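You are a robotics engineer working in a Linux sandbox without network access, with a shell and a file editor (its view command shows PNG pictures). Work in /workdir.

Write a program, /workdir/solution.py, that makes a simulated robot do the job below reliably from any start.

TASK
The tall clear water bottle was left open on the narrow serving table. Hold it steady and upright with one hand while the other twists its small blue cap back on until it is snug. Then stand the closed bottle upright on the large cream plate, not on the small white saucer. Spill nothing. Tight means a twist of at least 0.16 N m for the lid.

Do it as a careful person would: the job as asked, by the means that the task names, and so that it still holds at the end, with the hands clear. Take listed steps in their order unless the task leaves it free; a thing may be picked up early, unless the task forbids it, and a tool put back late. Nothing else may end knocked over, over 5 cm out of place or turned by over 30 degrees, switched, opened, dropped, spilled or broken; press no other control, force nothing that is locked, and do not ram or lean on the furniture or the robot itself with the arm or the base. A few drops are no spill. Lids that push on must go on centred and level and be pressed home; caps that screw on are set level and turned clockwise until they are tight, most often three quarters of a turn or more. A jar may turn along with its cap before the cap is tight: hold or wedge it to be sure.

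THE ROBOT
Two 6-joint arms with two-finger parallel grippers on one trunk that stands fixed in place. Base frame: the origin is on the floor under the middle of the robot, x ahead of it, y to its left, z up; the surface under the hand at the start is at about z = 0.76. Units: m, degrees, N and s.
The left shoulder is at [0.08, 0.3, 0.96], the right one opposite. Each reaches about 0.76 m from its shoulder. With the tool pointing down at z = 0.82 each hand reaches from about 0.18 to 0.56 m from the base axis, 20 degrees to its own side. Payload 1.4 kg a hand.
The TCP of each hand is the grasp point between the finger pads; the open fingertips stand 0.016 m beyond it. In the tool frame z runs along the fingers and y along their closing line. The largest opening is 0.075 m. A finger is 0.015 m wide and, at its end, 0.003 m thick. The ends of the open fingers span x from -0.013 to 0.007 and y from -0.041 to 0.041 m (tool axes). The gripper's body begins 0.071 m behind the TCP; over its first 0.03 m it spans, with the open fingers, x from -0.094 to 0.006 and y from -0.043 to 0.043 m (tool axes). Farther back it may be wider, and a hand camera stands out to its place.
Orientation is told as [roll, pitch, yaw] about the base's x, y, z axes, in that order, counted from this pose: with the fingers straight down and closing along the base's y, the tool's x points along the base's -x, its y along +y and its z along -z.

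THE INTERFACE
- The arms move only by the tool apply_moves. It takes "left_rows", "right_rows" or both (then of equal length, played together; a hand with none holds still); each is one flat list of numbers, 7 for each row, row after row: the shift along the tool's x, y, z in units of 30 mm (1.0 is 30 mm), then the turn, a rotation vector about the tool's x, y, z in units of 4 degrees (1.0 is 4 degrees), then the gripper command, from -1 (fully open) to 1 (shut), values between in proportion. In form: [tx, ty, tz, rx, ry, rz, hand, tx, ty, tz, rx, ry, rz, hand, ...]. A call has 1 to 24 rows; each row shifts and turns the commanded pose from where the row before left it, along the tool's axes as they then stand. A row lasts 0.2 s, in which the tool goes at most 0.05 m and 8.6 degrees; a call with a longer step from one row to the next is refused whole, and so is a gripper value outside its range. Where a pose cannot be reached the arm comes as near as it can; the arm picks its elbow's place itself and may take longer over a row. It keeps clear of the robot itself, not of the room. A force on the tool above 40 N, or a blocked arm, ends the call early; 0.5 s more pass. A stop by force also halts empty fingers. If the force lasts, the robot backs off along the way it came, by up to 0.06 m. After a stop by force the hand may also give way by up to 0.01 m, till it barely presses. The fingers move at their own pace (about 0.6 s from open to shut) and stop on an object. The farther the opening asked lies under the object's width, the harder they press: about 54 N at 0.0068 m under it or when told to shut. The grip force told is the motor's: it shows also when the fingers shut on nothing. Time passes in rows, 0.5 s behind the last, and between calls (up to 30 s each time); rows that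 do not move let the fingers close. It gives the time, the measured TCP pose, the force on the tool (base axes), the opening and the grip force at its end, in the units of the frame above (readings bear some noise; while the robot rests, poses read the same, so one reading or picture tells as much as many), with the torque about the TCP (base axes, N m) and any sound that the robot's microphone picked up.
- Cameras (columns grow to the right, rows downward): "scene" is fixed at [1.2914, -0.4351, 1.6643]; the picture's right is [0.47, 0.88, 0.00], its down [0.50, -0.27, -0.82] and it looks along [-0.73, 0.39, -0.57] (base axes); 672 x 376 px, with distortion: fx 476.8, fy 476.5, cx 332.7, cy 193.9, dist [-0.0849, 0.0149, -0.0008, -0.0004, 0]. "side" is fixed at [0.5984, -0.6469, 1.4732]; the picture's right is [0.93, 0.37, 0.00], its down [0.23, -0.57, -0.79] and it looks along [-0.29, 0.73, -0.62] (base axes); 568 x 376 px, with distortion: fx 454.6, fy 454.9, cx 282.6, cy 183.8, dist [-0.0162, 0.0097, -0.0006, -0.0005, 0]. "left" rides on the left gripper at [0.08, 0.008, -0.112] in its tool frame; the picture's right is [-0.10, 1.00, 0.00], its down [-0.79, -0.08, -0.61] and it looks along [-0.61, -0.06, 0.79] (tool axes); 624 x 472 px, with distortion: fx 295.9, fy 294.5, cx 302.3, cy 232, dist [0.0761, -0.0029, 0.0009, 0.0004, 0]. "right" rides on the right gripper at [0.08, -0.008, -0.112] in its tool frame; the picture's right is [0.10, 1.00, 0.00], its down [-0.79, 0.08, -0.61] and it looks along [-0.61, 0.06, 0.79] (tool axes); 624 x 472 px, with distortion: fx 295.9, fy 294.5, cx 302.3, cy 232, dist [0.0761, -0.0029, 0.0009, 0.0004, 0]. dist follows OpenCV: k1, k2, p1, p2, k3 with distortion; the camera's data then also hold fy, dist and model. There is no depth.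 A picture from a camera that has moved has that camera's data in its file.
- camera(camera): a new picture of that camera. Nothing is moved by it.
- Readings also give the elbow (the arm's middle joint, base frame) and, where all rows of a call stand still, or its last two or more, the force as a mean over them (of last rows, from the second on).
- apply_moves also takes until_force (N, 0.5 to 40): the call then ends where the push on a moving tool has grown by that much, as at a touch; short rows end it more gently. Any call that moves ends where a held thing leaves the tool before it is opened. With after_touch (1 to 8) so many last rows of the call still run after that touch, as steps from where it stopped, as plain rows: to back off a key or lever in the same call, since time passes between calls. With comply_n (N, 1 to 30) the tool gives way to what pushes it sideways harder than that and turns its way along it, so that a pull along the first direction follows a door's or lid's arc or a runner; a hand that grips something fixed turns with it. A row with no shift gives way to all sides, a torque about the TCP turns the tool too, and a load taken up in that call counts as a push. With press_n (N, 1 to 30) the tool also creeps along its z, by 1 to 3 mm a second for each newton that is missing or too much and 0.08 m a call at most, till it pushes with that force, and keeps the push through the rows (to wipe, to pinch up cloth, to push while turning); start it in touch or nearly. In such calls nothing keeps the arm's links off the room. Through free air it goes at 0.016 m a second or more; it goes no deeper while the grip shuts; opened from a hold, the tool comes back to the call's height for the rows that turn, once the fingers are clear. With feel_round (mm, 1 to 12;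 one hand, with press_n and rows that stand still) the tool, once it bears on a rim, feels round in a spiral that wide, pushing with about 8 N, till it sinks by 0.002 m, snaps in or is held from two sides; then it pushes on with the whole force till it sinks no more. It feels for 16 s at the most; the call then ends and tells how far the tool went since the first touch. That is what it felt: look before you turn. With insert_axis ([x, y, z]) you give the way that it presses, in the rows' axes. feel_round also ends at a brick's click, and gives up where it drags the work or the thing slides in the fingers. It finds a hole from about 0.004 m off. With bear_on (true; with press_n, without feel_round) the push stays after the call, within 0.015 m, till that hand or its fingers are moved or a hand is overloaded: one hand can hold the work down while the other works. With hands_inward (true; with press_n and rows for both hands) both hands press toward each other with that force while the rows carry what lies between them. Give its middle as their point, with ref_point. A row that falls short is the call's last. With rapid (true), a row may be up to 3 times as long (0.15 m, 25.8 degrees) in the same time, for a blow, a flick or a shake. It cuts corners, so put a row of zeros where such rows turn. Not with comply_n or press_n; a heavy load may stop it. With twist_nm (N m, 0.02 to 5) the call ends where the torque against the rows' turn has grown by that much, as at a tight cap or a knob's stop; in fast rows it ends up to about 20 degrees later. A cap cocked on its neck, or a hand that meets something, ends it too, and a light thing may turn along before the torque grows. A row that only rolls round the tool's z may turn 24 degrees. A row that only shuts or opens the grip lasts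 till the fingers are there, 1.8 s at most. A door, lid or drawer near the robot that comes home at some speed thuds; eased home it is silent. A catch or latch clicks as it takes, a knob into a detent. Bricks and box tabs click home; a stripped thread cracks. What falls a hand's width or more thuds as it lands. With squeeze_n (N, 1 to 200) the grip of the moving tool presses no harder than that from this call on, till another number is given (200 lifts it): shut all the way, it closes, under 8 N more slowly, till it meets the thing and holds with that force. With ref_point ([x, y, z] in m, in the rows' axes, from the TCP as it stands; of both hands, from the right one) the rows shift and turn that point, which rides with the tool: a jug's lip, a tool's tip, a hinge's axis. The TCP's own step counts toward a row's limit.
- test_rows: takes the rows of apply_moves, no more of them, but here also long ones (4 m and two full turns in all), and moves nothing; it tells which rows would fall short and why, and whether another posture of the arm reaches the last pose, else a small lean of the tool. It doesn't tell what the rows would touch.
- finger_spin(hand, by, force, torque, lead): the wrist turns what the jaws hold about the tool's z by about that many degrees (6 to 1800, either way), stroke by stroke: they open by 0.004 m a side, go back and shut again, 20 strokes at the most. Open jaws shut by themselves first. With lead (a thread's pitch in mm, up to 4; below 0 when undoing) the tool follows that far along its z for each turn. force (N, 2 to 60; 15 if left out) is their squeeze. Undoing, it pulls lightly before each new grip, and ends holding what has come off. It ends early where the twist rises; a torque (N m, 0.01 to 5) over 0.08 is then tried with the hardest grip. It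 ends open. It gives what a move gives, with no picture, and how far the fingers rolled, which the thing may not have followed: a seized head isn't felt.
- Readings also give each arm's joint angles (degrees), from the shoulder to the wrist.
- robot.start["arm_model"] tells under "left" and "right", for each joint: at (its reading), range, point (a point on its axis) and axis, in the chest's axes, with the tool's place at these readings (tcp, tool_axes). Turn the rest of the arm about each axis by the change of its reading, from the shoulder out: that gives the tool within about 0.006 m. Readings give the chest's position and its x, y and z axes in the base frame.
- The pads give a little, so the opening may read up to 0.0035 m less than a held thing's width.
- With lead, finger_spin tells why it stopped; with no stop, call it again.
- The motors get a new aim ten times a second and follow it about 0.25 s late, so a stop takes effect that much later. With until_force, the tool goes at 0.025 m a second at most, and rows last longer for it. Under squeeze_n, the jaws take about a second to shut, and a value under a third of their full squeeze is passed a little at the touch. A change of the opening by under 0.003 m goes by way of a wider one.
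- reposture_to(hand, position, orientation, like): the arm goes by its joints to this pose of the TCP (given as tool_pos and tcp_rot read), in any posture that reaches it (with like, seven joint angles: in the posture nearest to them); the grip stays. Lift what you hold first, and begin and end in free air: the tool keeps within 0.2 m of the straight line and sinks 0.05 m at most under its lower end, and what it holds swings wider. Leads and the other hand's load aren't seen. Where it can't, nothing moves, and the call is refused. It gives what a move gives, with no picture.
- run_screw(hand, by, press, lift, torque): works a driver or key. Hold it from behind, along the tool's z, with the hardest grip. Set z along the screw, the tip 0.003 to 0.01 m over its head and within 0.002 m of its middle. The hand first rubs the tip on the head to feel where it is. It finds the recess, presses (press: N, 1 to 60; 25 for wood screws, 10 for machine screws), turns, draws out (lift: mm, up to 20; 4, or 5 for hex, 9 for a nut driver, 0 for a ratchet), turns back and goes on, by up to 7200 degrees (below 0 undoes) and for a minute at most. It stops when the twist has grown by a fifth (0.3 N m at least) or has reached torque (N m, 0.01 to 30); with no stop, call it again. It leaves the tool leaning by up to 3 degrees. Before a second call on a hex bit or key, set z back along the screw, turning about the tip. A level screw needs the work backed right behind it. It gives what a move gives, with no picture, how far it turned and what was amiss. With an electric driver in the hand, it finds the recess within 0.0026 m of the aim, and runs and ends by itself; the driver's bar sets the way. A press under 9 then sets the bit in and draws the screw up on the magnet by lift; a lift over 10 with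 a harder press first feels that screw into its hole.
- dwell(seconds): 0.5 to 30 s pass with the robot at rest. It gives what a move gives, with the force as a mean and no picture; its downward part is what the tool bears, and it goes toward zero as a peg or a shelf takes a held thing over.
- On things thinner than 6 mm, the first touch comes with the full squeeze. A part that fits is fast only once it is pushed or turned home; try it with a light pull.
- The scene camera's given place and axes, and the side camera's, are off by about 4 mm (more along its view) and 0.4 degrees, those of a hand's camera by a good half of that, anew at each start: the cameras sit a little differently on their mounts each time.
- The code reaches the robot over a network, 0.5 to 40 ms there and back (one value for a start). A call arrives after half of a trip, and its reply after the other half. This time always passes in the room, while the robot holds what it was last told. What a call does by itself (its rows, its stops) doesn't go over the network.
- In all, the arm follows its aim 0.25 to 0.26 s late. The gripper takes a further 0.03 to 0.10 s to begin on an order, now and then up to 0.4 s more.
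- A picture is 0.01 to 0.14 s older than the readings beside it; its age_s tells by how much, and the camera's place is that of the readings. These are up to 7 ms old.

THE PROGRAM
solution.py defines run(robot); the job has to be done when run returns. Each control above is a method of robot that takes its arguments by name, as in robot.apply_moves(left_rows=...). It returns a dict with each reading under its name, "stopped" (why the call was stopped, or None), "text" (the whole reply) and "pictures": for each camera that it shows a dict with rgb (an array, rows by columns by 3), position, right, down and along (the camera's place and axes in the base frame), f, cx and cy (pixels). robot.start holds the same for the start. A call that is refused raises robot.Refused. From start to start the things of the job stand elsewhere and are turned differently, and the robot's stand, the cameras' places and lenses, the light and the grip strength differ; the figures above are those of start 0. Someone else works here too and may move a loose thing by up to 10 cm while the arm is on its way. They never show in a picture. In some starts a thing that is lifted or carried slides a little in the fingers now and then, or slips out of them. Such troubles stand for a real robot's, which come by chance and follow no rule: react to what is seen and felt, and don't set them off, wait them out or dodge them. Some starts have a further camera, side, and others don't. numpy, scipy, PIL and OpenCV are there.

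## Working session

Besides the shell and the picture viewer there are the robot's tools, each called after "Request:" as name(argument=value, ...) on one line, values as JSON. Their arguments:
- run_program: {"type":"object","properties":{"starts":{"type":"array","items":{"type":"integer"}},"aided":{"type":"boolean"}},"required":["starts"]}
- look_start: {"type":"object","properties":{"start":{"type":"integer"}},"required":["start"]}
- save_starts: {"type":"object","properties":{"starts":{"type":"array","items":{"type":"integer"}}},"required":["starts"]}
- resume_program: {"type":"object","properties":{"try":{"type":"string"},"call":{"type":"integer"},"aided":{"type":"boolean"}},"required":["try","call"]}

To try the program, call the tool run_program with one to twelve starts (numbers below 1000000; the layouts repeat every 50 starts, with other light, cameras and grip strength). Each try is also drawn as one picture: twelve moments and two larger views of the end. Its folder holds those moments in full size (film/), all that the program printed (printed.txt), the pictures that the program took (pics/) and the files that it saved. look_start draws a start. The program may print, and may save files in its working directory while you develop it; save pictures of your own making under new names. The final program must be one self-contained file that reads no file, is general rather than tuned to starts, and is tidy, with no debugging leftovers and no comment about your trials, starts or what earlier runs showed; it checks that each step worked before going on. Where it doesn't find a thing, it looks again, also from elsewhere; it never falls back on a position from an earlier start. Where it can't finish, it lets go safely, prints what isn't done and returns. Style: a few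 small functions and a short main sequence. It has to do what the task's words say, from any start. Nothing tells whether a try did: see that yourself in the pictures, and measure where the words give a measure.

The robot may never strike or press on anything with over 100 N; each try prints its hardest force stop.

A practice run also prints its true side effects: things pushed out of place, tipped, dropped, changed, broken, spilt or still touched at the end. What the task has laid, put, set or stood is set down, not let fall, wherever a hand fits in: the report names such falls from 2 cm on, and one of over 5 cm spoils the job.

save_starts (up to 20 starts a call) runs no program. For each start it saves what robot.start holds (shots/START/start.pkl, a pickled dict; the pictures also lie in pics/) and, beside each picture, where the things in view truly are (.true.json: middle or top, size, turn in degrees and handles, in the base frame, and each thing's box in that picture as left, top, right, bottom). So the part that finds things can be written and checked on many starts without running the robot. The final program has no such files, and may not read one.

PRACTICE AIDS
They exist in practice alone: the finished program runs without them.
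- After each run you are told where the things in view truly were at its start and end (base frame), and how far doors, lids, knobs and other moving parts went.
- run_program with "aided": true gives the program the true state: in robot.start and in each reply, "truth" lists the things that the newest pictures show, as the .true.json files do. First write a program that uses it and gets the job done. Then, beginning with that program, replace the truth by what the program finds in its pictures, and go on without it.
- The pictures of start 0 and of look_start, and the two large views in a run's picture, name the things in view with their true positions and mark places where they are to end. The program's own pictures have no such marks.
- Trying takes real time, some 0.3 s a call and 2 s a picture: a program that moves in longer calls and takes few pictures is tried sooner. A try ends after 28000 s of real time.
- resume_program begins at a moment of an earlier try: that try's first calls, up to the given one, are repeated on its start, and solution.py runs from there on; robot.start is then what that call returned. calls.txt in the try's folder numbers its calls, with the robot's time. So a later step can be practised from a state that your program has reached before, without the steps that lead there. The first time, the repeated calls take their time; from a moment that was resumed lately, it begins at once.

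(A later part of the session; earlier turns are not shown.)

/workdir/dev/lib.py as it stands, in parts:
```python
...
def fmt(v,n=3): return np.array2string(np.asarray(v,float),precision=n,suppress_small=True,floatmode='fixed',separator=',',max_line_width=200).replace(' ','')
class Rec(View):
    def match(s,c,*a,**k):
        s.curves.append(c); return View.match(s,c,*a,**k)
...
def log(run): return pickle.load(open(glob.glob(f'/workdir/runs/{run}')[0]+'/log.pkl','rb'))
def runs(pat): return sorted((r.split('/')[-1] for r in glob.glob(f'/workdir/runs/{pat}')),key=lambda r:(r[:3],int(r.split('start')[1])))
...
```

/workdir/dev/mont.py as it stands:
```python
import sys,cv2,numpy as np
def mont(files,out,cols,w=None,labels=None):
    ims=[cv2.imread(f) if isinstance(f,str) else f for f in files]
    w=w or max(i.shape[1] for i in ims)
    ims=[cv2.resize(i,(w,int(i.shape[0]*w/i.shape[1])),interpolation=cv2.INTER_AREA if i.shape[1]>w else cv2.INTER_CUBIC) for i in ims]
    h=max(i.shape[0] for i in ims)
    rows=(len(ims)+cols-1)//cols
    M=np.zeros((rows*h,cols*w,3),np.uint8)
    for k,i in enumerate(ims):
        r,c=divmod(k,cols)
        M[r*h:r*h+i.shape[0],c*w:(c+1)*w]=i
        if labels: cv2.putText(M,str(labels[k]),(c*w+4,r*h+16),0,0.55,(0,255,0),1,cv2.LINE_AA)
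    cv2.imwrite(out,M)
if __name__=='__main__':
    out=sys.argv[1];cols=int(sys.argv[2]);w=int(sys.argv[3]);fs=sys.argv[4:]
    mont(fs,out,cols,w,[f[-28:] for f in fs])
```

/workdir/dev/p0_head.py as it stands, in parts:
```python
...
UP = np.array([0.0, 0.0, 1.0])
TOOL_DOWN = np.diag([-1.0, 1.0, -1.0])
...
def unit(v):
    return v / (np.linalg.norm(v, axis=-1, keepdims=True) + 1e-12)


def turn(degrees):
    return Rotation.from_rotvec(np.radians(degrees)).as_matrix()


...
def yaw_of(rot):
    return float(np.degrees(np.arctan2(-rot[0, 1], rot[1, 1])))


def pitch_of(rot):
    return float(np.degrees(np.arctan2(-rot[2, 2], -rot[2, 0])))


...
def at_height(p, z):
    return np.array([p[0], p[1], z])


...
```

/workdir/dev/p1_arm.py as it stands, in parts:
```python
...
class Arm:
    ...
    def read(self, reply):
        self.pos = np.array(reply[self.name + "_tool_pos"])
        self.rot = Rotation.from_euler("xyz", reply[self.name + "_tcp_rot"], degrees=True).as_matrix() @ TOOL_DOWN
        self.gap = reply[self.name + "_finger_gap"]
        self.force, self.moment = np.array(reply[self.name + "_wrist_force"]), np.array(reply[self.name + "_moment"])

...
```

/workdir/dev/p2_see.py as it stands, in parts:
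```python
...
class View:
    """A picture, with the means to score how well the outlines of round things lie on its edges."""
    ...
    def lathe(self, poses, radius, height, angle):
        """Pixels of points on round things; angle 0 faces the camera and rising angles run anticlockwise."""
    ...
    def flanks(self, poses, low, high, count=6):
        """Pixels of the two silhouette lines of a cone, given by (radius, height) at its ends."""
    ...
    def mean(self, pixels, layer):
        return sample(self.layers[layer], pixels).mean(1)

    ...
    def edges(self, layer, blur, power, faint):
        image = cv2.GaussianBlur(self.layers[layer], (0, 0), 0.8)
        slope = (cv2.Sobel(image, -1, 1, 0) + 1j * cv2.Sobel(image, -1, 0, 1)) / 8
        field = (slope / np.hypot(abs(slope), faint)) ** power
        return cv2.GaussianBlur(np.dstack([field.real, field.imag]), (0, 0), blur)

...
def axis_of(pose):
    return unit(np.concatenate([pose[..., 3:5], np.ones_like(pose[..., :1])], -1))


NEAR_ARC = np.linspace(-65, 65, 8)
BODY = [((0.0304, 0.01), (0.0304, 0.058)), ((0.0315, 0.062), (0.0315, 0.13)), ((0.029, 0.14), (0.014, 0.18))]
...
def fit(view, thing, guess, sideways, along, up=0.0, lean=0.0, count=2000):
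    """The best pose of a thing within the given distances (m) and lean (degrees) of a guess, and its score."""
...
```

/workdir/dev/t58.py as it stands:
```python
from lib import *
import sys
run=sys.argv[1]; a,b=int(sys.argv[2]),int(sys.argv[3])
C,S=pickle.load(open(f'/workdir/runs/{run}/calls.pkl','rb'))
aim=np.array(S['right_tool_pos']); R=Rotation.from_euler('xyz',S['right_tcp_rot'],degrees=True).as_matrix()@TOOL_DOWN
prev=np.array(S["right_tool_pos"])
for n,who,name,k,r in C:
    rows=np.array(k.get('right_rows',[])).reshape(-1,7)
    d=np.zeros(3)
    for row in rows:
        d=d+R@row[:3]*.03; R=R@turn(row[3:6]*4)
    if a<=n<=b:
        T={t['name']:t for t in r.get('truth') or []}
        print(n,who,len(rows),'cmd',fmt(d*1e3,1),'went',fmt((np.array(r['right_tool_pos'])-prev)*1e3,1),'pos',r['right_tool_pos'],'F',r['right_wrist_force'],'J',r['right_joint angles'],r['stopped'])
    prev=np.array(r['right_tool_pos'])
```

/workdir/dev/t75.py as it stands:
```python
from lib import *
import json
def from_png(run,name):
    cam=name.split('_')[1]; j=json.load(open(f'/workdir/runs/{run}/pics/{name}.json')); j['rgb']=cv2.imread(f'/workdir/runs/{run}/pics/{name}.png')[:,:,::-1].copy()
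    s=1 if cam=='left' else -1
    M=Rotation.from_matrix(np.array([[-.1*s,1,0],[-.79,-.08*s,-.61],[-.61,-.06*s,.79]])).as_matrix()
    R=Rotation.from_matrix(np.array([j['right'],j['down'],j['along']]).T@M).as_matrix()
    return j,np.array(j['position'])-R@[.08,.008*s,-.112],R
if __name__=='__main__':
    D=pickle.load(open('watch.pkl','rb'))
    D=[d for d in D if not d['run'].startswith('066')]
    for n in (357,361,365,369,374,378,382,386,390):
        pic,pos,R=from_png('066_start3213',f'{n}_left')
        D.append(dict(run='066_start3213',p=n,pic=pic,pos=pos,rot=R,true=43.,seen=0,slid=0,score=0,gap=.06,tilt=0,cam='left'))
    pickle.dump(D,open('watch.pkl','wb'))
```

```bash
cd /workdir/dev; cat > t79.py <<'E'
from lib import *
def new(view, poses, blur):
    def border(height, blur):
        arc = view.lathe(poses, 0.0315, height, NEAR_ARC)
        return view.match(arc, "light", blur) - view.match(arc, "blue", blur)
    foot, top = (view.match(view.lathe(poses, 0.0315, height, NEAR_ARC), "blue", blur) for height in (0.061, 0.1095))
    inner = np.minimum(0.8 * border(0.064, blur).clip(0) + 1.2 * border(0.0775, max(blur, 2)).clip(0), 1.6)
    fl=[np.mean([view.match(line,"light",blur,signed=False) for line in view.flanks(poses,*cone)],0) for cone in BODY]
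    return .1*fl[0]+.2*fl[1]+.25*fl[2]+.135*foot+.07*inner-.14*border(.108,blur)-.1*top
out=[];rng=np.random.default_rng(0)
for r in (runs('064*')+runs('065*')+runs('059*'))[int(sys.argv[1])::2]:
    L=log(r); ii=[i for i,l in enumerate(L) if l[0] in('take_bottle','release')]
    for i in ii[:3]+ii[-1:]:
        who,cam,rep=L[i]; v=View(rep['pictures'][cam]); b=np.array(rep['T']['water bottle']['centre'])-[0,0,.1065]
        g=np.r_[b+rng.uniform(-.015,.015,3),0,0]
        A=fit(v,bottle_close,g,.05,.05,.045,7,count=4000);B=fit(v,new,g,.05,.05,.045,7,count=4000)
        side=np.cross(UP,unit((b-v.origin)*[1,1,0])); g2=g+np.r_[side*.11*rng.choice([-1,1]),0,0]
        fa=fit(v,bottle_close,g2,.03,.05,.045,7,count=1500)[1];fb=fit(v,new,g2,.03,.05,.045,7,count=1500)[1]
        pa,pb=[p[:3]+.089*axis_of(p) for p in(A[0],B[0])];d=pb-pa
        row=[A[1],B[1],fa,fb,1e3*d@side,1e3*d@np.cross(side,UP),1e3*d[2],np.degrees(np.linalg.norm(A[0][3:]-B[0][3:]))];out.append(row)
        if np.linalg.norm(d)>.004 or B[1]<.65: print(r,i,who,fmt(row,2),fmt((pa-b-.089*UP)*1e3,0),flush=True)
        View.edges.cache_clear()
pickle.dump(out,open(f't79_{sys.argv[1]}.pkl','wb'))
E
(timeout 560 python t79.py 0 & timeout 560 python t79.py 1; wait); python - <<'E'
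import pickle,numpy as np,glob,re
np.set_printoptions(suppress=True,linewidth=150)
o=np.array(pickle.load(open('t79_0.pkl','rb'))+pickle.load(open('t79_1.pkl','rb')));print(len(o));print(np.percentile(o,[0,3,10,50,90,97,100],axis=0).round(2))
from collections import Counter
c=Counter()
for f in sorted(glob.glob('../runs/0[4-6]*/notes.txt')):
    N=open(f).read()
    t=[int(x) for x in re.findall(r'\] (?:rest|SEATED) .*C\[.*\]t(\d+)y',N)]
    if not t: continue
    c[len(t)]+=1
    if max(t)>8 or len(t)>7: print(f[8:-10],t,re.findall(r'cap hover (\d+)',N))
print(sorted(c.items()))
E
```

```text
064_start99 10 take_bottle [0.46,0.55,0.36,0.37,0.50,-0.15,-0.09,0.77] [-26.,-3.,44.]
064_start435 11 take_bottle [0.82,0.89,0.36,0.35,0.49,-3.88,-1.73,2.05] [-10.,-9.,23.]
065_start96 12 take_bottle [0.69,0.73,0.34,0.31,-0.61,3.96,2.01,2.28] [1.,-5.,5.]
065_start259 8 take_bottle [0.64,0.60,0.40,0.45,-0.02,-1.30,-0.09,0.79] [-7.,-3.,33.]
065_start424 10 take_bottle [0.83,0.88,0.41,0.42,-0.36,-4.02,-0.58,2.64] [2.,1.,-7.]
059_start428 13 take_bottle [0.53,0.61,0.24,0.26,-0.14,8.05,-12.36,0.62] [2.,-1.,-1.]
059_start429 8 take_bottle [0.61,0.65,0.27,0.25,-0.03,-7.28,24.50,2.16] [22.,9.,45.]
059_start428 14 take_bottle [0.52,0.50,0.24,0.26,-0.22,0.78,-0.85,1.24] [5.,5.,20.]
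059_start429 9 take_bottle [0.69,0.68,0.33,0.35,0.02,3.09,-4.37,1.18] [8.,51.,69.]
059_start430 7 take_bottle [0.65,0.63,0.21,0.23,0.26,-0.26,-0.74,2.14] [-4.,-3.,4.]
059_start431 7 take_bottle [0.60,0.61,0.18,0.24,-0.02,-0.27,0.21,0.30] [-8.,-26.,31.]
059_start430 8 take_bottle [0.52,0.57,0.41,0.41,0.04,9.29,-24.47,11.88] [-2.,0.,21.]
059_start431 8 take_bottle [0.61,0.61,0.29,0.31,0.18,7.25,-7.13,2.44] [7.,1.,13.]
059_start430 9 take_bottle [0.36,0.38,0.44,0.36,0.23,-2.54,-0.29,2.40] [24.,53.,-58.]
059_start431 9 take_bottle [0.47,0.44,0.30,0.35,-0.19,31.22,-50.62,10.53] [8.,2.,12.]
059_start432 7 take_bottle [0.64,0.62,0.26,0.26,0.12,0.76,-0.89,0.93] [3.,8.,17.]
059_start434 7 take_bottle [0.62,0.62,0.18,0.22,0.09,-0.16,-0.07,0.31] [-0.,3.,-2.]
059_start432 8 take_bottle [0.57,0.59,0.29,0.25,0.00,1.05,-1.39,1.25] [17.,-15.,45.]
059_start434 8 take_bottle [0.56,0.40,0.32,0.34,-2.53,62.91,-4.79,13.99] [-15.,30.,40.]
059_start432 9 take_bottle [0.54,0.52,0.27,0.26,-0.46,-3.09,4.37,0.14] [10.,3.,20.]
059_start434 9 take_bottle [0.68,0.66,0.19,0.24,0.05,7.59,-7.16,1.03] [14.,4.,14.]
059_start435 7 take_bottle [0.65,0.62,0.22,0.25,-0.09,1.34,-1.14,0.39] [-3.,-16.,18.]
059_start435 8 take_bottle [0.31,0.39,0.35,0.35,0.45,20.63,-23.49,5.45] [-44.,-62.,36.]
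059_start436 8 take_bottle [0.59,0.57,0.22,0.22,-0.19,3.64,-0.76,3.45] [5.,38.,13.]
059_start436 9 take_bottle [0.64,0.61,0.19,0.19,0.44,9.80,-7.93,1.34] [12.,1.,4.]
059_start435 9 take_bottle [0.47,0.48,0.19,0.23,-0.28,3.52,-3.33,0.88] [3.,0.,-1.]
059_start438 7 take_bottle [0.58,0.57,0.24,0.31,0.08,1.00,-1.06,0.19] [6.,-29.,33.]
059_start438 8 take_bottle [0.54,0.53,0.26,0.22,0.03,0.27,-0.05,0.40] [-37.,28.,-52.]
059_start437 8 take_bottle [0.46,0.43,0.17,0.20,-0.07,13.68,-14.16,6.11] [12.,42.,34.]
059_start438 9 take_bottle [0.79,0.77,0.21,0.31,-0.05,38.79,-20.75,3.04] [-13.,-14.,19.]
059_start437 9 take_bottle [0.55,0.49,0.21,0.29,1.81,45.53,-70.64,6.53] [-14.,-11.,19.]
059_start439 7 take_bottle [0.59,0.58,0.25,0.23,-0.10,0.78,-1.02,0.60] [-9.,8.,-17.]
059_start1101 8 take_bottle [0.44,0.41,0.16,0.20,1.08,24.71,-28.06,1.59] [-10.,-15.,-20.]
059_start439 8 take_bottle [0.48,0.46,0.21,0.21,0.05,-0.15,0.29,0.41] [4.,11.,20.]
059_start1101 9 take_bottle [0.47,0.53,0.35,0.38,-0.36,-3.96,9.50,1.79] [-4.,-19.,51.]
059_start439 9 take_bottle [0.62,0.60,0.37,0.42,-0.02,1.32,-1.10,1.67] [-17.,56.,70.]
144
[[  0.31   0.38   0.16   0.19  -2.53  -7.28 -70.64   0.04]
 [  0.46   0.44   0.19   0.22  -0.43  -3.27 -22.69   0.06]
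 [  0.55   0.57   0.22   0.24  -0.19  -1.93  -1.63   0.11]
 [  0.83   0.94   0.3    0.31   0.03  -0.27   0.04   0.4 ]
 [  0.89   1.02   0.4    0.41   0.31   3.39   0.56   2.38]
 [  0.9    1.04   0.47   0.45   0.64  23.53   2.56   6.76]
 [  0.91   1.05   0.58   0.52   1.81  62.91  24.5   13.99]]
042_start202 [2, 2, 3, 3, 2, 2, 2, 1] ['66']
046_start153 [6, 6, 5, 6, 6, 6, 6, 6, 4] ['74']
047_start274 [5, 6, 5, 5, 7, 5, 5, 1] ['42']
050_start299 [1, 0, 1, 1, 1, 1, 1, 1, 1, 1, 1, 1, 1, 1, 0] ['58']
054_start273 [1, 1, 1, 1, 1, 1, 1, 1, 1, 1, 0] ['70']
056_start63 [1, 1, 1, 1, 1, 0, 3, 2, 2, 2, 3, 2, 2, 1, 3] ['42']
056_start96 [4, 3, 3, 3, 4, 3, 3, 2, 3, 3, 4, 4, 3, 3, 3, 0] ['42']
057_start449 [1, 1, 1, 1, 1, 1, 1, 0, 1, 0] ['54']
057_start96 [2, 3, 2, 2, 2, 2, 1, 2, 1] ['42']
061_start149 [1, 0, 0, 1, 1, 1, 1, 1, 1, 1, 1] ['54']
061_start449 [9, 12, 11, 11, 11, 12, 11, 12, 15, 16, 17, 18, 19, 19, 19] ['50']
061_start96 [2, 2, 2, 2, 2, 2, 0, 3, 1] ['42']
061_start99 [1, 0, 1, 0, 0, 0, 0, 1, 0, 0, 0, 0, 0, 0, 0, 1, 0, 0, 0, 1, 3, 3, 3, 3, 4, 4, 7, 6, 6, 6, 6, 7, 7, 7, 7, 6] ['50']
062_start437 [1, 1, 1, 1, 1, 1, 1, 1, 1, 0] ['74']
064_start478 [0, 1, 1, 0, 1, 2, 2, 1, 0] ['74']
[(2, 59), (3, 31), (4, 18), (5, 11), (6, 8), (7, 7), (8, 2), (9, 4), (10, 2), (11, 2), (15, 3), (16, 1), (36, 1)]
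```

```bash
cd /workdir/dev; cat > t80.py <<'E'
from t75 import *
D=[]
for r in runs('06[1457]*')+runs('056*')+runs('057*')+runs('046_start153')+runs('047_start274'):
    if not os.path.exists(f'/workdir/runs/{r}/log.pkl'): continue
    L=log(r); k=0
    hv=[i for i,l in enumerate(L) if l[0]=='hover']; st=[i for i,l in enumerate(L) if l[0]=='seat_cap']; rg=[i for i,l in enumerate(L) if l[0] in('regrip',)];tc=[i for i,l in enumerate(L) if l[0] in('tighten_cap',)]
    if not st: continue
    sel=[(i,'hover') for i in hv[:1]+hv[-1:]]+[(i,'rest') for i in (st[:-1] if r=='061_start449' else st[:-1][-1:])]+[(st[-1],'seated')]+[(i,'regrip') for i in rg[:1]+rg[-1:]+tc]
    for i,kind in sel:
        who,cam,rep=L[i]; q=rep['reply']
        if 'lid' not in rep['T']: continue
        R=Rotation.from_euler('xyz',q[cam+'_tcp_rot'],degrees=True).as_matrix()@TOOL_DOWN
        D.append(dict(run=r,p=i,kind=kind,pic=rep['pictures'][cam],pos=np.array(q[cam+'_tool_pos']),rot=R,tilt=rep['T']['lid'].get('tilt')))
for n,kind in [(n,'rest') for n in (126,134,142,150,156,159,172,191,211,233,251,260)]+[(271,'seated')]+[(n,'bare') for n in (277,288,308,334,337)]:
    pic,pos,R=from_png('066_start3603',f'{n}_right'); D.append(dict(run='066_start3603',p=n,kind=kind,pic=pic,pos=pos,rot=R,tilt=-1))
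for d in D: d['pic']['rgb']=d['pic']['rgb'][:330,:480].copy()
print(len(D)); pickle.dump(D,open('caps.pkl','wb'))
E
timeout 300 python t80.py; cat > t81.py <<'E'
from lib import *
D=[d for d in pickle.load(open('caps.pkl','rb')) if d['kind'] in('hover','rest','seated')][int(sys.argv[1])::2]
PINCH, FINGERTIP = np.array([-0.002, 0, 0.009]), np.array([0.007, 0, 0.016])
def pinch(foot, rot, clearance): return at_height(foot - rot @ PINCH, foot[2] + clearance - (rot @ FINGERTIP)[2])
out=[]
for d in D:
    v=View(d['pic']); guess=d['pos']-pinch(np.zeros(3),d['rot'],.004)
    pose,score=fit(v,cap_lying,np.r_[guess,0,0],.004,.006,.007,25,count=1500)
    ax=turn(yaw_of(d['rot'])*UP)[:2,:2]; l=np.degrees(np.arctan(pose[3:]@ax))
    out.append((d['run'],d['p'],d['kind'],pitch_of(d['rot']),d['tilt'],score,*l,pose)); View.edges.cache_clear()
pickle.dump(out,open(f't81_{sys.argv[1]}.pkl','wb'))
E
cat > t82.py <<'E'
from lib import *
O=sorted(pickle.load(open('t81_0.pkl','rb'))+pickle.load(open('t81_1.pkl','rb')),key=lambda x:x[:2])
for kind in('hover','rest','seated'):
    o=np.array([x[3:8] for x in O if x[2]==kind and 0<=x[4]<8]); print(kind,len(o),'score',fmt(np.percentile(o[:,2],[0,3,10,50]),2),'ahead',fmt(np.percentile(o[:,3],[0,3,10,50,90,97,100]),0),'aside',fmt(np.percentile(o[:,4],[0,3,10,50,90,97,100]),0))
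for x in O:
    if x[4]<0 or x[4]>=8 or abs(x[6])>10 or x[5]<.55: print(*x[:3],fmt(x[3:8],2))
E
(timeout 270 python t81.py 0 & timeout 270 python t81.py 1; wait); python t82.py
```

```text
381
hover 114 score [0.60,0.65,0.67,0.78] ahead [-33.,-7.,-4.,3.,11.,21.,31.] aside [-8.,-4.,-2.,-0.,3.,6.,26.]
rest 57 score [0.60,0.61,0.64,0.76] ahead [-31.,-11.,-6.,1.,11.,20.,24.] aside [-7.,-5.,-3.,-0.,3.,5.,6.]
seated 57 score [0.58,0.60,0.63,0.77] ahead [-29.,-27.,-22.,-5.,6.,15.,19.] aside [-6.,-5.,-4.,-1.,2.,4.,5.]
047_start274 23 hover [41.80,6.00,0.71,12.09,0.05]
047_start274 30 rest [40.70,5.00,0.69,10.57,-1.56]
047_start274 31 seated [41.10,1.00,0.73,-17.80,0.19]
056_start13 42 seated [40.80,0.00,0.73,-19.60,-1.34]
056_start46 25 seated [39.80,1.00,0.64,-28.69,-4.78]
056_start63 85 rest [40.50,1.00,0.60,-19.60,-1.05]
057_start274 25 seated [40.20,0.00,0.69,-18.45,-2.03]
057_start324 26 seated [40.80,0.00,0.67,-17.96,-0.71]
057_start403 31 hover [74.10,4.00,0.80,10.53,6.30]
057_start403 36 rest [73.50,4.00,0.81,10.94,2.04]
057_start413 32 seated [40.00,0.00,0.63,-19.55,-1.65]
057_start424 24 seated [39.70,0.00,0.76,-17.17,-0.54]
057_start446 25 seated [40.30,0.00,0.78,-29.13,-4.07]
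057_start63 31 seated [43.30,0.00,0.68,-23.71,-1.85]
057_start96 33 seated [39.90,1.00,0.69,-25.72,-3.35]
061_start1101 25 rest [76.80,2.00,0.86,13.77,-2.76]
061_start324 26 seated [40.30,0.00,0.59,-18.22,-1.79]
061_start449 37 hover [51.20,11.00,0.88,4.70,-1.33]
061_start449 39 hover [50.30,10.00,0.88,4.78,-3.39]
061_start449 40 rest [49.00,9.00,0.86,3.64,-2.49]
061_start449 41 rest [49.60,12.00,0.87,6.25,-2.24]
061_start449 42 rest [48.60,11.00,0.87,5.14,-1.74]
061_start449 43 rest [49.10,11.00,0.87,5.64,-1.77]
061_start449 44 rest [48.60,11.00,0.87,5.32,-1.87]
061_start449 45 rest [49.30,12.00,0.88,7.47,-1.86]
061_start449 46 rest [48.10,11.00,0.88,6.15,-1.29]
061_start449 47 rest [49.10,12.00,0.88,7.44,-1.69]
061_start449 48 rest [48.00,15.00,0.90,8.33,-1.73]
061_start449 49 rest [48.30,16.00,0.90,9.38,-1.48]
061_start449 50 rest [49.10,17.00,0.90,10.04,-0.51]
061_start449 51 rest [48.90,18.00,0.89,11.18,-1.70]
061_start449 52 rest [49.50,19.00,0.89,11.55,-1.52]
061_start449 53 rest [48.80,19.00,0.89,11.72,-1.43]
061_start449 54 seated [49.40,19.00,0.89,12.43,-0.75]
061_start463 33 seated [39.90,1.00,0.68,-19.47,0.29]
061_start478 54 hover [74.00,1.00,0.79,19.87,-1.44]
061_start96 34 seated [39.90,1.00,0.69,-22.87,-4.83]
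064_start1101 28 hover [78.70,1.00,0.86,10.83,-6.19]
064_start206 27 seated [60.90,0.00,0.77,18.08,-4.50]
064_start424 64 hover [42.70,6.00,0.79,12.42,-1.58]
064_start424 66 hover [41.30,4.00,0.79,11.14,-1.25]
064_start424 68 seated [40.40,0.00,0.76,-15.64,-1.65]
064_start435 18 hover [73.70,1.00,0.79,26.31,-0.84]
064_start435 20 hover [74.60,1.00,0.77,23.30,-1.97]
064_start435 22 rest [73.60,0.00,0.77,23.90,-0.98]
064_start463 48 seated [39.90,0.00,0.60,-18.89,-3.02]
064_start478 45 hover [74.20,1.00,0.80,19.27,-1.71]
064_start478 53 rest [71.90,1.00,0.83,18.92,-4.04]
064_start96 28 seated [40.00,1.00,0.69,-21.59,-4.74]
065_start1101 29 hover [77.80,1.00,0.88,13.11,-3.73]
065_start1101 30 rest [76.30,2.00,0.89,15.24,-3.11]
065_start1101 31 seated [76.90,1.00,0.85,14.01,-4.46]
065_start268 30 hover [62.20,5.00,0.60,-32.65,-8.26]
065_start403 44 rest [73.00,5.00,0.67,-30.90,-3.79]
065_start424 42 seated [40.40,0.00,0.68,-14.13,-2.84]
065_start437 21 hover [74.10,1.00,0.89,-23.35,26.15]
065_start437 25 rest [72.40,2.00,0.88,10.84,-7.18]
065_start463 38 seated [40.10,1.00,0.77,-22.13,1.06]
065_start478 47 hover [78.10,1.00,0.85,22.16,-3.28]
065_start478 49 hover [77.60,1.00,0.80,31.49,1.82]
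065_start478 55 rest [77.30,2.00,0.80,21.77,-4.76]
066_start3603 126 rest [74.27,-1.00,0.81,19.29,1.34]
066_start3603 134 rest [73.94,-1.00,0.81,18.75,1.25]
066_start3603 142 rest [72.01,-1.00,0.79,18.66,-0.43]
066_start3603 150 rest [71.79,-1.00,0.64,-30.18,-0.36]
066_start3603 156 rest [71.30,-1.00,0.86,21.05,-2.39]
066_start3603 159 rest [71.56,-1.00,0.86,21.38,-1.70]
066_start3603 172 rest [72.36,-1.00,0.86,20.21,-3.57]
066_start3603 191 rest [70.96,-1.00,0.84,22.98,-3.41]
066_start3603 211 rest [72.74,-1.00,0.83,28.41,-2.58]
066_start3603 233 rest [72.85,-1.00,0.83,29.15,-2.70]
066_start3603 251 rest [71.97,-1.00,0.84,29.93,-1.13]
066_start3603 260 rest [72.54,-1.00,0.84,30.12,0.06]
066_start3603 271 seated [73.72,-1.00,0.88,-27.22,-20.98]
067_start3603 30 hover [74.40,1.00,0.75,17.48,-1.09]
067_start3603 32 hover [73.60,1.00,0.77,18.37,-2.01]
067_start3603 35 seated [72.50,1.00,0.78,18.68,-4.43]
```

```bash
cd /workdir/dev; cat > t83.py <<'E'
from t75 import *
for n in (102,105,110,114,125,126,130,134,142,150,156,159,163,168,172,176,181,185,191,195,199,204,208,211,216,233,260,271):
    pic,pos,R=from_png('066_start3603',f'{n}_right'); print(n,fmt(pos*1e3,1),fmt([pitch_of(R),yaw_of(R)],1))
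ims=[]
for run,ns in(('066_start3603',(114,125,134,142,150,156,251,271)),):
  for n in ns: ims.append((255*(from_png(run,f'{n}_right')[0]['rgb'][110:270,210:400,::-1]/255)**.65).astype(np.uint8))
L=log('067_start3603')
for i in (29,30,32,33): ims.append((255*(L[i][2]['pictures']['right']['rgb'][110:270,210:400,::-1]/255)**.65).astype(np.uint8))
mont(ims,'o.png',4,480)
E
python t83.py; grep -n "cap\|rest\|in hand\|neck" ../runs/067_start3603/notes.txt | head -20 | cut -c1-150; python t58.py 067_start3603 112 129 | cut -c1-200
```

```text
102 [440.6,-445.3,895.6] [74.5,-20.7]
105 [447.0,-439.7,836.9] [73.6,-19.8]
110 [470.9,-445.3,795.0] [73.6,-19.4]
114 [476.9,-449.4,783.3] [73.9,-19.6]
125 [442.3,-217.5,1016.5] [74.3,12.3]
126 [442.3,-217.5,1016.6] [74.3,12.3]
130 [443.2,-211.5,1017.5] [74.1,12.5]
134 [442.3,-211.7,1004.3] [73.9,12.3]
142 [447.3,-208.3,987.3] [72.0,12.2]
150 [451.3,-212.5,983.8] [71.8,12.1]
156 [456.0,-210.7,985.5] [71.3,12.2]
159 [455.2,-211.2,985.7] [71.6,12.1]
163 [455.4,-210.9,985.7] [71.8,12.0]
168 [454.8,-210.6,984.8] [71.4,12.0]
172 [455.0,-211.4,985.4] [72.4,12.0]
176 [457.7,-210.2,987.0] [72.3,12.1]
181 [455.8,-211.5,986.0] [72.7,12.1]
185 [459.8,-210.4,986.7] [72.0,12.2]
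191 [459.3,-210.9,985.9] [71.0,12.3]
195 [454.9,-213.0,982.4] [71.9,12.1]
199 [455.1,-212.9,982.9] [72.4,12.2]
204 [464.2,-211.2,986.3] [71.0,12.3]
208 [454.7,-215.5,993.4] [71.4,12.0]
211 [447.8,-214.4,993.3] [72.7,12.0]
216 [448.3,-214.4,993.2] [72.8,12.0]
233 [449.9,-214.2,993.5] [72.9,12.0]
260 [449.1,-215.4,995.6] [72.5,12.0]
271 [436.9,-216.3,976.7] [73.7,11.9]
26:[85 p25] cap 0.96 [-13,17,-5] [7.600,-4.700] 74 B[453,-204,867]t1 C[480,-460,766]t0y-90
27:[86 p25] cap hover 74
28:[87 p26] cap 0.93 [7,-3,-6] [4.800,-4.000] 73 B[453,-204,867]t1 C[480,-460,766]t0y-90
29:[91 p27] cap 0.89 [6,-3,0] [4.800,-3.600] 74 B[453,-204,867]t1 C[480,-460,766]t0y-90
30:[94 p28] cap 0.87 [1,-1,1] [5.600,-4.100] 74 B[453,-204,867]t1 C[480,-460,766]t0y-90
31:[97 p28] cap low [-0,0,3] B[453,-204,867]t1 C[480,-460,766]t0y-90
32:[98 p28] cap grip 30.9 B[453,-204,867]t1 C[481,-456,767]t0y-90
33:[102 p29] neck 0.8 [4.2,8.1,1.2] [2,-1,-3] B[453,-204,867]t1 C[447,-212,1012]t1y-59
34:[103 p30] in hand 0.83 [7.6,1.9,-5.0] B[453,-204,867]t1 C[447,-212,1012]t1y-59
35:[107 p31] in hand 0.82 [7.6,1.7,-4.5] B[453,-204,867]t1 C[441,-205,1014]t1y-59
36:[107 p31] neck_open 0.79 [-1.4,-1.6,0.7]
37:[112 p32] in hand 0.79 [5.6,1.7,-1.8] B[453,-204,867]t1 C[440,-205,1003]t1y-59
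38:[112 p32] neck_open 0.8 [1.4,-1.1,-0.6]
39:[120 p33] rest 0.71 off [-5.6,3.7] true [-8.4,3.9] moved [0.6,-0.0,-1.1] B[454,-204,867]t0 C[445,-202,979]t2y-59
40:[124 p34] rest 0.77 off [-1.0,-1.3] true [-3.1,-0.3] moved [-2.6,-0.1,2.5] B[454,-204,867]t0 C[451,-205,980]t2y-59
42:[130 p35] neck_capped 0.84 [-3.6,-1.8,4.0]
45:[136 p36] neck_capped 0.88 [-3.7,-3.6,4.6]
46:[141 p37] neck_capped 0.88 [0.4,-0.9,-2.6]
48:[148 p38] neck_capped 0.88 [-2.4,-1.2,-4.2]
49:[153 p39] neck_capped 0.89 [1.4,0.4,-0.5]
113 land 12 cmd [4.8,0.1,-15.0] went [3.1,1.6,-7.7] pos [0.4377, -0.2107, 0.999] F [1.4, -0.3, 3.0] J [13.3, 19.7, 0.0, 76.6, 66.5, 90.2, 1.0] None
114 land 2 cmd [-0.0,-0.0,-4.0] went [0.7,-0.7,-4.5] pos [0.4384, -0.2114, 0.9945] F [-1.5, 0.5, 1.4] J [13.1, 19.6, 0.0, 77.7, 65.4, 90.2, 0.9] None
115 land 2 cmd [-0.0,-0.0,-4.0] went [-0.2,0.0,-4.0] pos [0.4382, -0.2114, 0.9905] F [-0.3, 0.5, 1.0] J [13.2, 19.6, 0.0, 78.6, 64.7, 90.2, 0.9] None
116 land 2 cmd [-0.0,-0.0,-4.0] went [-0.4,0.2,-4.7] pos [0.4378, -0.2112, 0.9858] F [1.8, 0.2, 1.1] J [13.2, 19.6, 0.0, 79.7, 63.7, 90.2, 0.9] None
117 land 2 cmd [-0.0,0.0,-4.0] went [0.4,0.1,-2.8] pos [0.4382, -0.2111, 0.983] F [6.2, 0.6, 5.5] J [13.2, 19.5, 0.0, 80.5, 62.9, 90.2, 0.9] None
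118 land 2 cmd [-0.0,0.0,-4.0] went [1.4,0.4,-0.6] pos [0.4396, -0.2107, 0.9824] F [5.5, 1.7, 5.6] J [13.2, 19.4, 0.0, 80.8, 62.3, 90.0, 0.9] None
119 land 2 cmd [-0.0,0.0,-4.0] went [0.5,0.4,-1.0] pos [0.4401, -0.2103, 0.9814] F [3.7, 1.3, 6.8] J [13.2, 18.8, 0.0, 81.9, 61.1, 90.0, 0.9] None
121 land 12 cmd [7.6,-2.1,12.0] went [5.6,-3.1,5.9] pos [0.4457, -0.2134, 0.9873] F [1.1, 0.3, 1.3] J [12.6, 21.0, 0.0, 77.4, 64.3, 90.0, 0.4] None
122 land 2 cmd [-0.0,-0.0,-4.0] went [0.2,-0.1,-4.4] pos [0.4459, -0.2135, 0.9829] F [1.1, 0.8, 1.7] J [12.6, 21.0, 0.0, 78.4, 63.3, 90.0, 0.4] None
123 land 2 cmd [-0.0,-0.0,-4.0] went [0.3,0.0,-0.3] pos [0.4462, -0.2135, 0.9826] F [4.0, 2.1, 6.0] J [12.6, 20.9, 0.0, 78.7, 63.0, 90.0, 0.4] None
125 land 12 cmd [3.1,2.0,8.0] went [2.1,2.2,4.9] pos [0.4483, -0.2113, 0.9875] F [1.0, -0.1, 1.9] J [12.8, 21.7, 0.0, 76.4, 64.5, 90.0, 0.6] None
126 land 2 cmd [-0.0,-0.0,-4.0] went [0.0,0.0,-4.2] pos [0.4483, -0.2113, 0.9833] F [0.1, 0.8, 1.0] J [12.8, 21.7, 0.0, 77.4, 63.6, 90.0, 0.6] None
127 land 2 cmd [-0.0,-0.0,-4.0] went [0.2,0.1,-3.8] pos [0.4485, -0.2112, 0.9795] F [0.8, 1.5, 1.7] J [12.8, 21.7, 0.0, 78.2, 62.8, 90.0, 0.6] None
128 land 2 cmd [-0.0,-0.0,-4.0] went [-0.2,1.2,-3.2] pos [0.4483, -0.21, 0.9763] F [-0.2, 0.4, 1.7] J [12.8, 21.7, 0.0, 79.0, 62.0, 89.7, 0.6] None
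129 land 2 cmd [-0.0,-0.0,-4.0] went [0.1,0.0,-0.1] pos [0.4484, -0.21, 0.9762] F [4.4, 1.4, 6.3] J [12.7, 21.4, 0.0, 79.4, 61.6, 89.5, 0.6] None
```

View /workdir/dev/o.png

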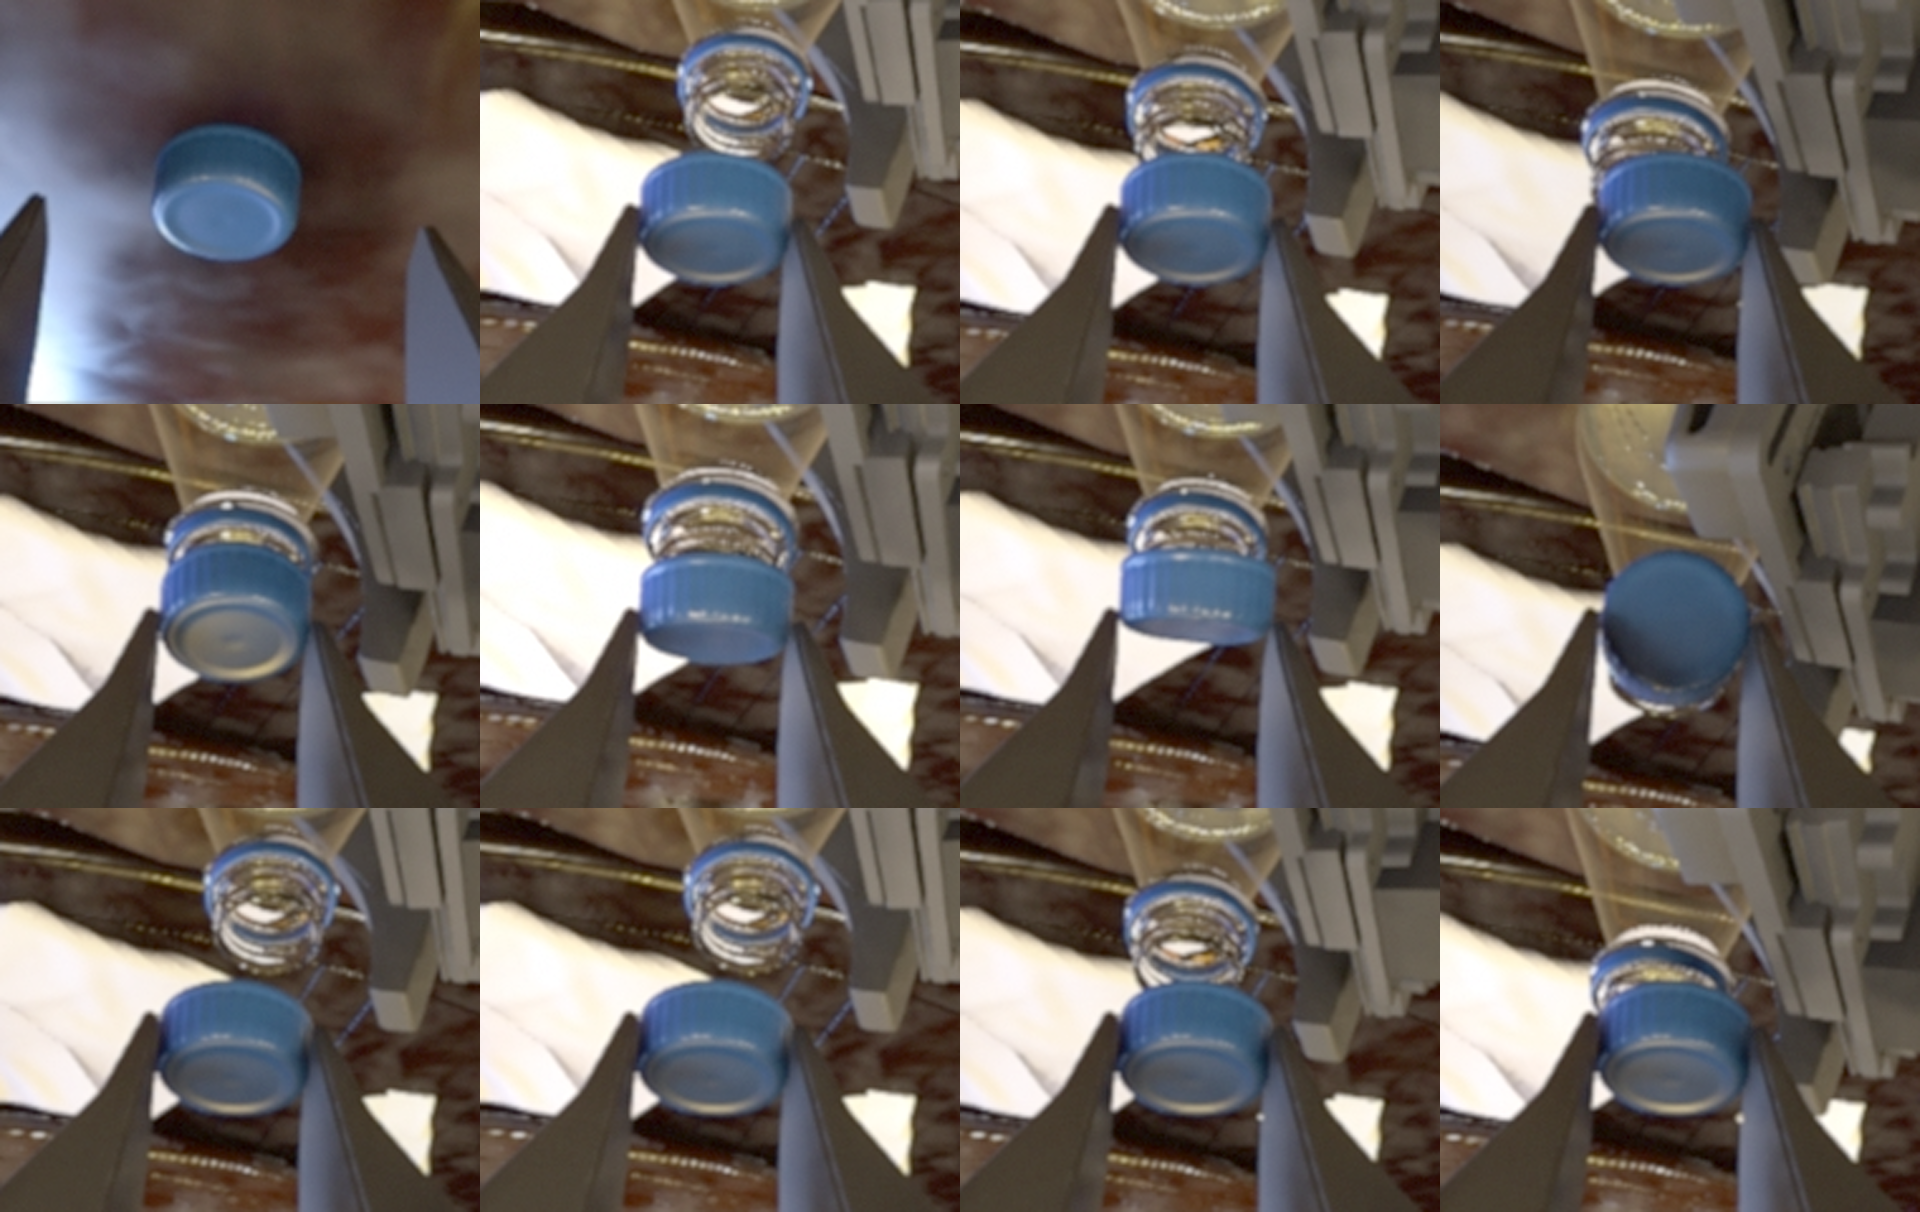

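```bash
cd /workdir/dev; cat > t84.py <<'E'
from lib import *
import re
D=pickle.load(open('caps.pkl','rb')); seen=set(); ims=[];lab=[]
for d in D:
    if d['kind']=='hover' and d['run'] not in seen and d['run'][:3]>='061':
        seen.add(d['run']); N=open(f"../runs/{d['run']}/notes.txt").read()
        C,S=pickle.load(open(f"/workdir/runs/{d['run']}/calls.pkl",'rb'))
        n=int(re.findall(r'\[(\d+) p\d+\] cap low',N)[-1]); c={x[0]:x[4] for x in C}
        went=(np.array(c[n]['right_tool_pos'])-c[n-1]['right_tool_pos'])*1e3; w2=(np.array(c[n+1]['right_tool_pos'])-c[n]['right_tool_pos'])*1e3
        low=re.findall(r'cap low (\S+)',N)[-1]
        ims.append((255*(d['pic']['rgb'][135:255,225:385,::-1]/255)**.6).astype(np.uint8)); lab.append(f"{d['run'][1:3]}_{d['run'][9:]} p{pitch_of(d['rot']):.0f} {went[2]:.1f} F{c[n]['right_wrist_force'][2]:.0f}")
        print(d['run'],round(pitch_of(d['rot'])),'went',fmt(went,1),'closing',fmt(w2,1),'F',c[n-1]['right_wrist_force'],c[n]['right_wrist_force'],low,'tilt',d['tilt'])
mont(ims,'o.png',8,240,lab)
E
python t84.py
```

```text
061_start46 42 went [0.1,0.4,-4.3] closing [0.8,0.9,-0.5] F [-2.9, -1.5, 1.8] [0.7, -1.3, 0.9] [0,-1,-1] tilt 0
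061_start96 42 went [0.0,0.0,-0.5] closing [1.7,0.4,-0.3] F [-3.2, -1.8, 0.4] [-2.4, -1.9, 2.8] [-0,0,2] tilt 1
061_start99 51 went [-0.7,-0.4,-3.7] closing [2.6,0.0,0.3] F [-9.8, -2.7, 1.7] [-2.6, -0.1, 3.5] [-1,-1,-2] tilt 1
061_start149 54 went [0.1,0.3,-0.4] closing [1.2,-1.2,-0.2] F [3.0, 0.5, 2.3] [4.8, 0.5, 2.6] [-0,-0,3] tilt 2
061_start324 42 went [1.0,0.6,-2.0] closing [1.9,0.1,-0.2] F [-1.5, -1.0, 1.9] [-1.9, -1.6, 2.4] [3,1,3] tilt 2
061_start403 75 went [-0.1,-0.5,-0.4] closing [3.5,-1.2,-1.1] F [-0.9, 1.0, 1.8] [-3.5, 1.5, 3.7] [0,-0,2] tilt 2
061_start424 43 went [0.9,0.7,-0.3] closing [1.5,0.4,-0.5] F [-7.8, -4.0, 3.0] [-3.7, -1.9, 3.1] [2,1,4] tilt 3
061_start449 51 went [1.1,0.6,-1.9] closing [2.8,0.8,0.0] F [-8.8, -1.1, 0.7] [-1.8, -1.1, 2.2] [2,1,1] tilt 11
061_start463 43 went [0.2,0.5,-0.2] closing [2.7,0.2,-1.0] F [-5.5, -3.5, 2.6] [-5.4, -2.9, 4.0] [1,0,3] tilt 3
061_start478 74 went [-0.1,0.2,-0.2] closing [-1.0,-4.9,-0.9] F [-4.6, 2.8, 3.6] [-3.3, 2.7, 6.1] [1,-1,6] tilt 1
061_start499 54 went [0.8,-0.6,-2.5] closing [5.0,-0.4,0.5] F [-6.4, -0.4, 1.7] [-5.2, -0.3, 3.0] [1,-1,2] tilt 1
061_start1101 79 went [0.7,0.9,-4.6] closing [1.0,0.7,-0.4] F [-3.0, 1.4, 3.1] [-0.2, -0.3, 4.5] [1,1,-1] tilt 2
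064_start96 42 went [1.2,-0.8,-0.6] closing [1.2,1.1,-0.1] F [4.4, 2.1, 1.0] [-6.1, -3.7, 2.5] [1,-1,1] tilt 1
064_start99 50 went [-0.9,0.0,-3.3] closing [1.4,-0.2,0.1] F [-8.3, -1.3, 2.1] [-3.3, -1.4, 3.4] [-2,-1,-2] tilt 5
064_start149 54 went [0.1,0.2,-0.5] closing [2.8,-1.2,0.4] F [-5.4, -2.0, 1.4] [-3.5, -0.1, 3.5] [0,-0,2] tilt 1
064_start199 54 went [0.4,0.4,-3.8] closing [0.9,-1.2,0.0] F [-2.2, -0.7, 1.8] [-1.8, -1.1, 2.6] [-0,0,-2] tilt 0
064_start206 62 went [1.1,0.0,-3.6] closing [0.9,0.6,-0.9] F [-3.7, 1.0, 0.5] [-1.3, 0.4, 1.7] [1,0,-1] tilt 1
064_start403 74 went [1.9,-1.0,-0.8] closing [1.2,0.7,-0.6] F [0.6, 0.2, 0.2] [-0.5, 1.0, 3.9] [1,-1,0] tilt 3
064_start424 43 went [-0.4,0.0,-5.8] closing [1.3,-0.3,-0.7] F [6.2, 1.9, -0.4] [-4.6, -1.1, 2.1] [1,-0,1] tilt 6
064_start435 74 went [0.3,-0.1,-4.8] closing [0.4,-2.0,-1.0] F [-2.2, -0.5, 3.0] [-3.0, -0.6, 4.3] [1,0,-1] tilt 1
064_start440 82 went [0.0,0.0,-0.3] closing [0.5,-1.3,-0.4] F [1.3, -0.2, 1.5] [1.6, -0.2, 5.7] [1,0,3] tilt 1
064_start463 43 went [0.1,-0.1,-0.7] closing [1.2,0.1,-1.1] F [-0.3, 0.7, 2.5] [-3.4, -1.6, 3.1] [0,1,3] tilt 2
064_start478 74 went [0.1,0.1,0.0] closing [-0.7,-3.9,-0.8] F [-10.2, 5.8, 4.2] [-5.7, 2.3, 5.1] [1,-1,5] tilt 1
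064_start1101 79 went [0.6,0.1,-3.2] closing [1.7,0.2,-0.3] F [-3.2, 0.3, 0.8] [-2.7, 0.0, 2.0] [-0,0,-1] tilt 1
065_start96 42 went [-0.2,-0.1,-0.8] closing [0.3,0.5,0.0] F [2.3, 1.3, 1.2] [-3.0, -1.8, 3.6] [-1,0,1] tilt 2
065_start199 51 went [0.5,-0.5,-2.5] closing [2.0,0.1,-0.3] F [-2.3, -1.0, 0.7] [-5.4, -0.6, 2.8] [-0,-0,-1] tilt 1
065_start259 67 went [-0.4,-0.1,-4.5] closing [0.5,0.8,-1.0] F [-0.2, 0.4, 2.6] [0.1, -0.3, 2.0] [-0,0,-2] tilt 2
065_start268 62 went [-0.1,-0.2,-0.1] closing [0.6,-3.9,-0.7] F [-2.9, 1.3, 3.4] [-1.9, 0.5, 6.0] [1,-1,5] tilt 5
065_start272 41 went [0.3,0.4,-2.9] closing [0.8,1.3,-0.1] F [-2.1, 0.7, 2.3] [-3.0, -1.1, 6.7] [0,0,-0] tilt 1
065_start403 74 went [0.3,-0.1,-2.6] closing [1.7,1.8,-0.9] F [-0.4, 0.7, 1.9] [1.1, 0.3, 4.1] [0,0,1] tilt 4
065_start424 43 went [0.4,0.5,-1.3] closing [1.0,0.5,-1.0] F [-0.7, -0.5, 2.0] [0.5, -0.5, 2.5] [1,1,3] tilt 2
065_start437 75 went [0.5,-0.1,-2.1] closing [0.8,-2.9,-0.6] F [-6.5, 2.6, 0.4] [2.5, -1.4, 2.4] [0,0,-1] tilt 1
065_start441 78 went [2.8,0.1,-2.9] closing [-1.0,-0.5,-2.5] F [-4.2, 1.8, 1.5] [-1.0, -0.9, 1.8] [1,1,-1] tilt 1
065_start463 43 went [1.1,0.5,-0.6] closing [1.1,2.1,-0.5] F [-3.7, -3.0, 1.7] [-6.7, -5.5, 5.8] [1,0,3] tilt 4
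065_start478 78 went [-0.2,0.2,-0.2] closing [-1.4,-5.2,-0.9] F [-2.4, 0.8, 3.2] [2.6, -0.1, 4.9] [1,-1,5] tilt 1
065_start1101 79 went [-0.5,0.2,-2.5] closing [3.3,0.2,-0.8] F [-3.2, 0.3, 1.0] [-2.6, 0.3, 2.5] [-2,-0,-0] tilt 2
067_start3213 43 went [1.6,1.1,-0.2] closing [1.7,-0.4,-0.8] F [-1.6, -1.2, 2.2] [-3.0, -0.5, 2.8] [1,1,3] tilt 2
067_start3603 74 went [-0.5,0.2,-0.7] closing [3.1,1.9,-1.2] F [-1.3, 1.2, 1.1] [-1.1, 1.2, 2.8] [-0,0,3] tilt 1
```

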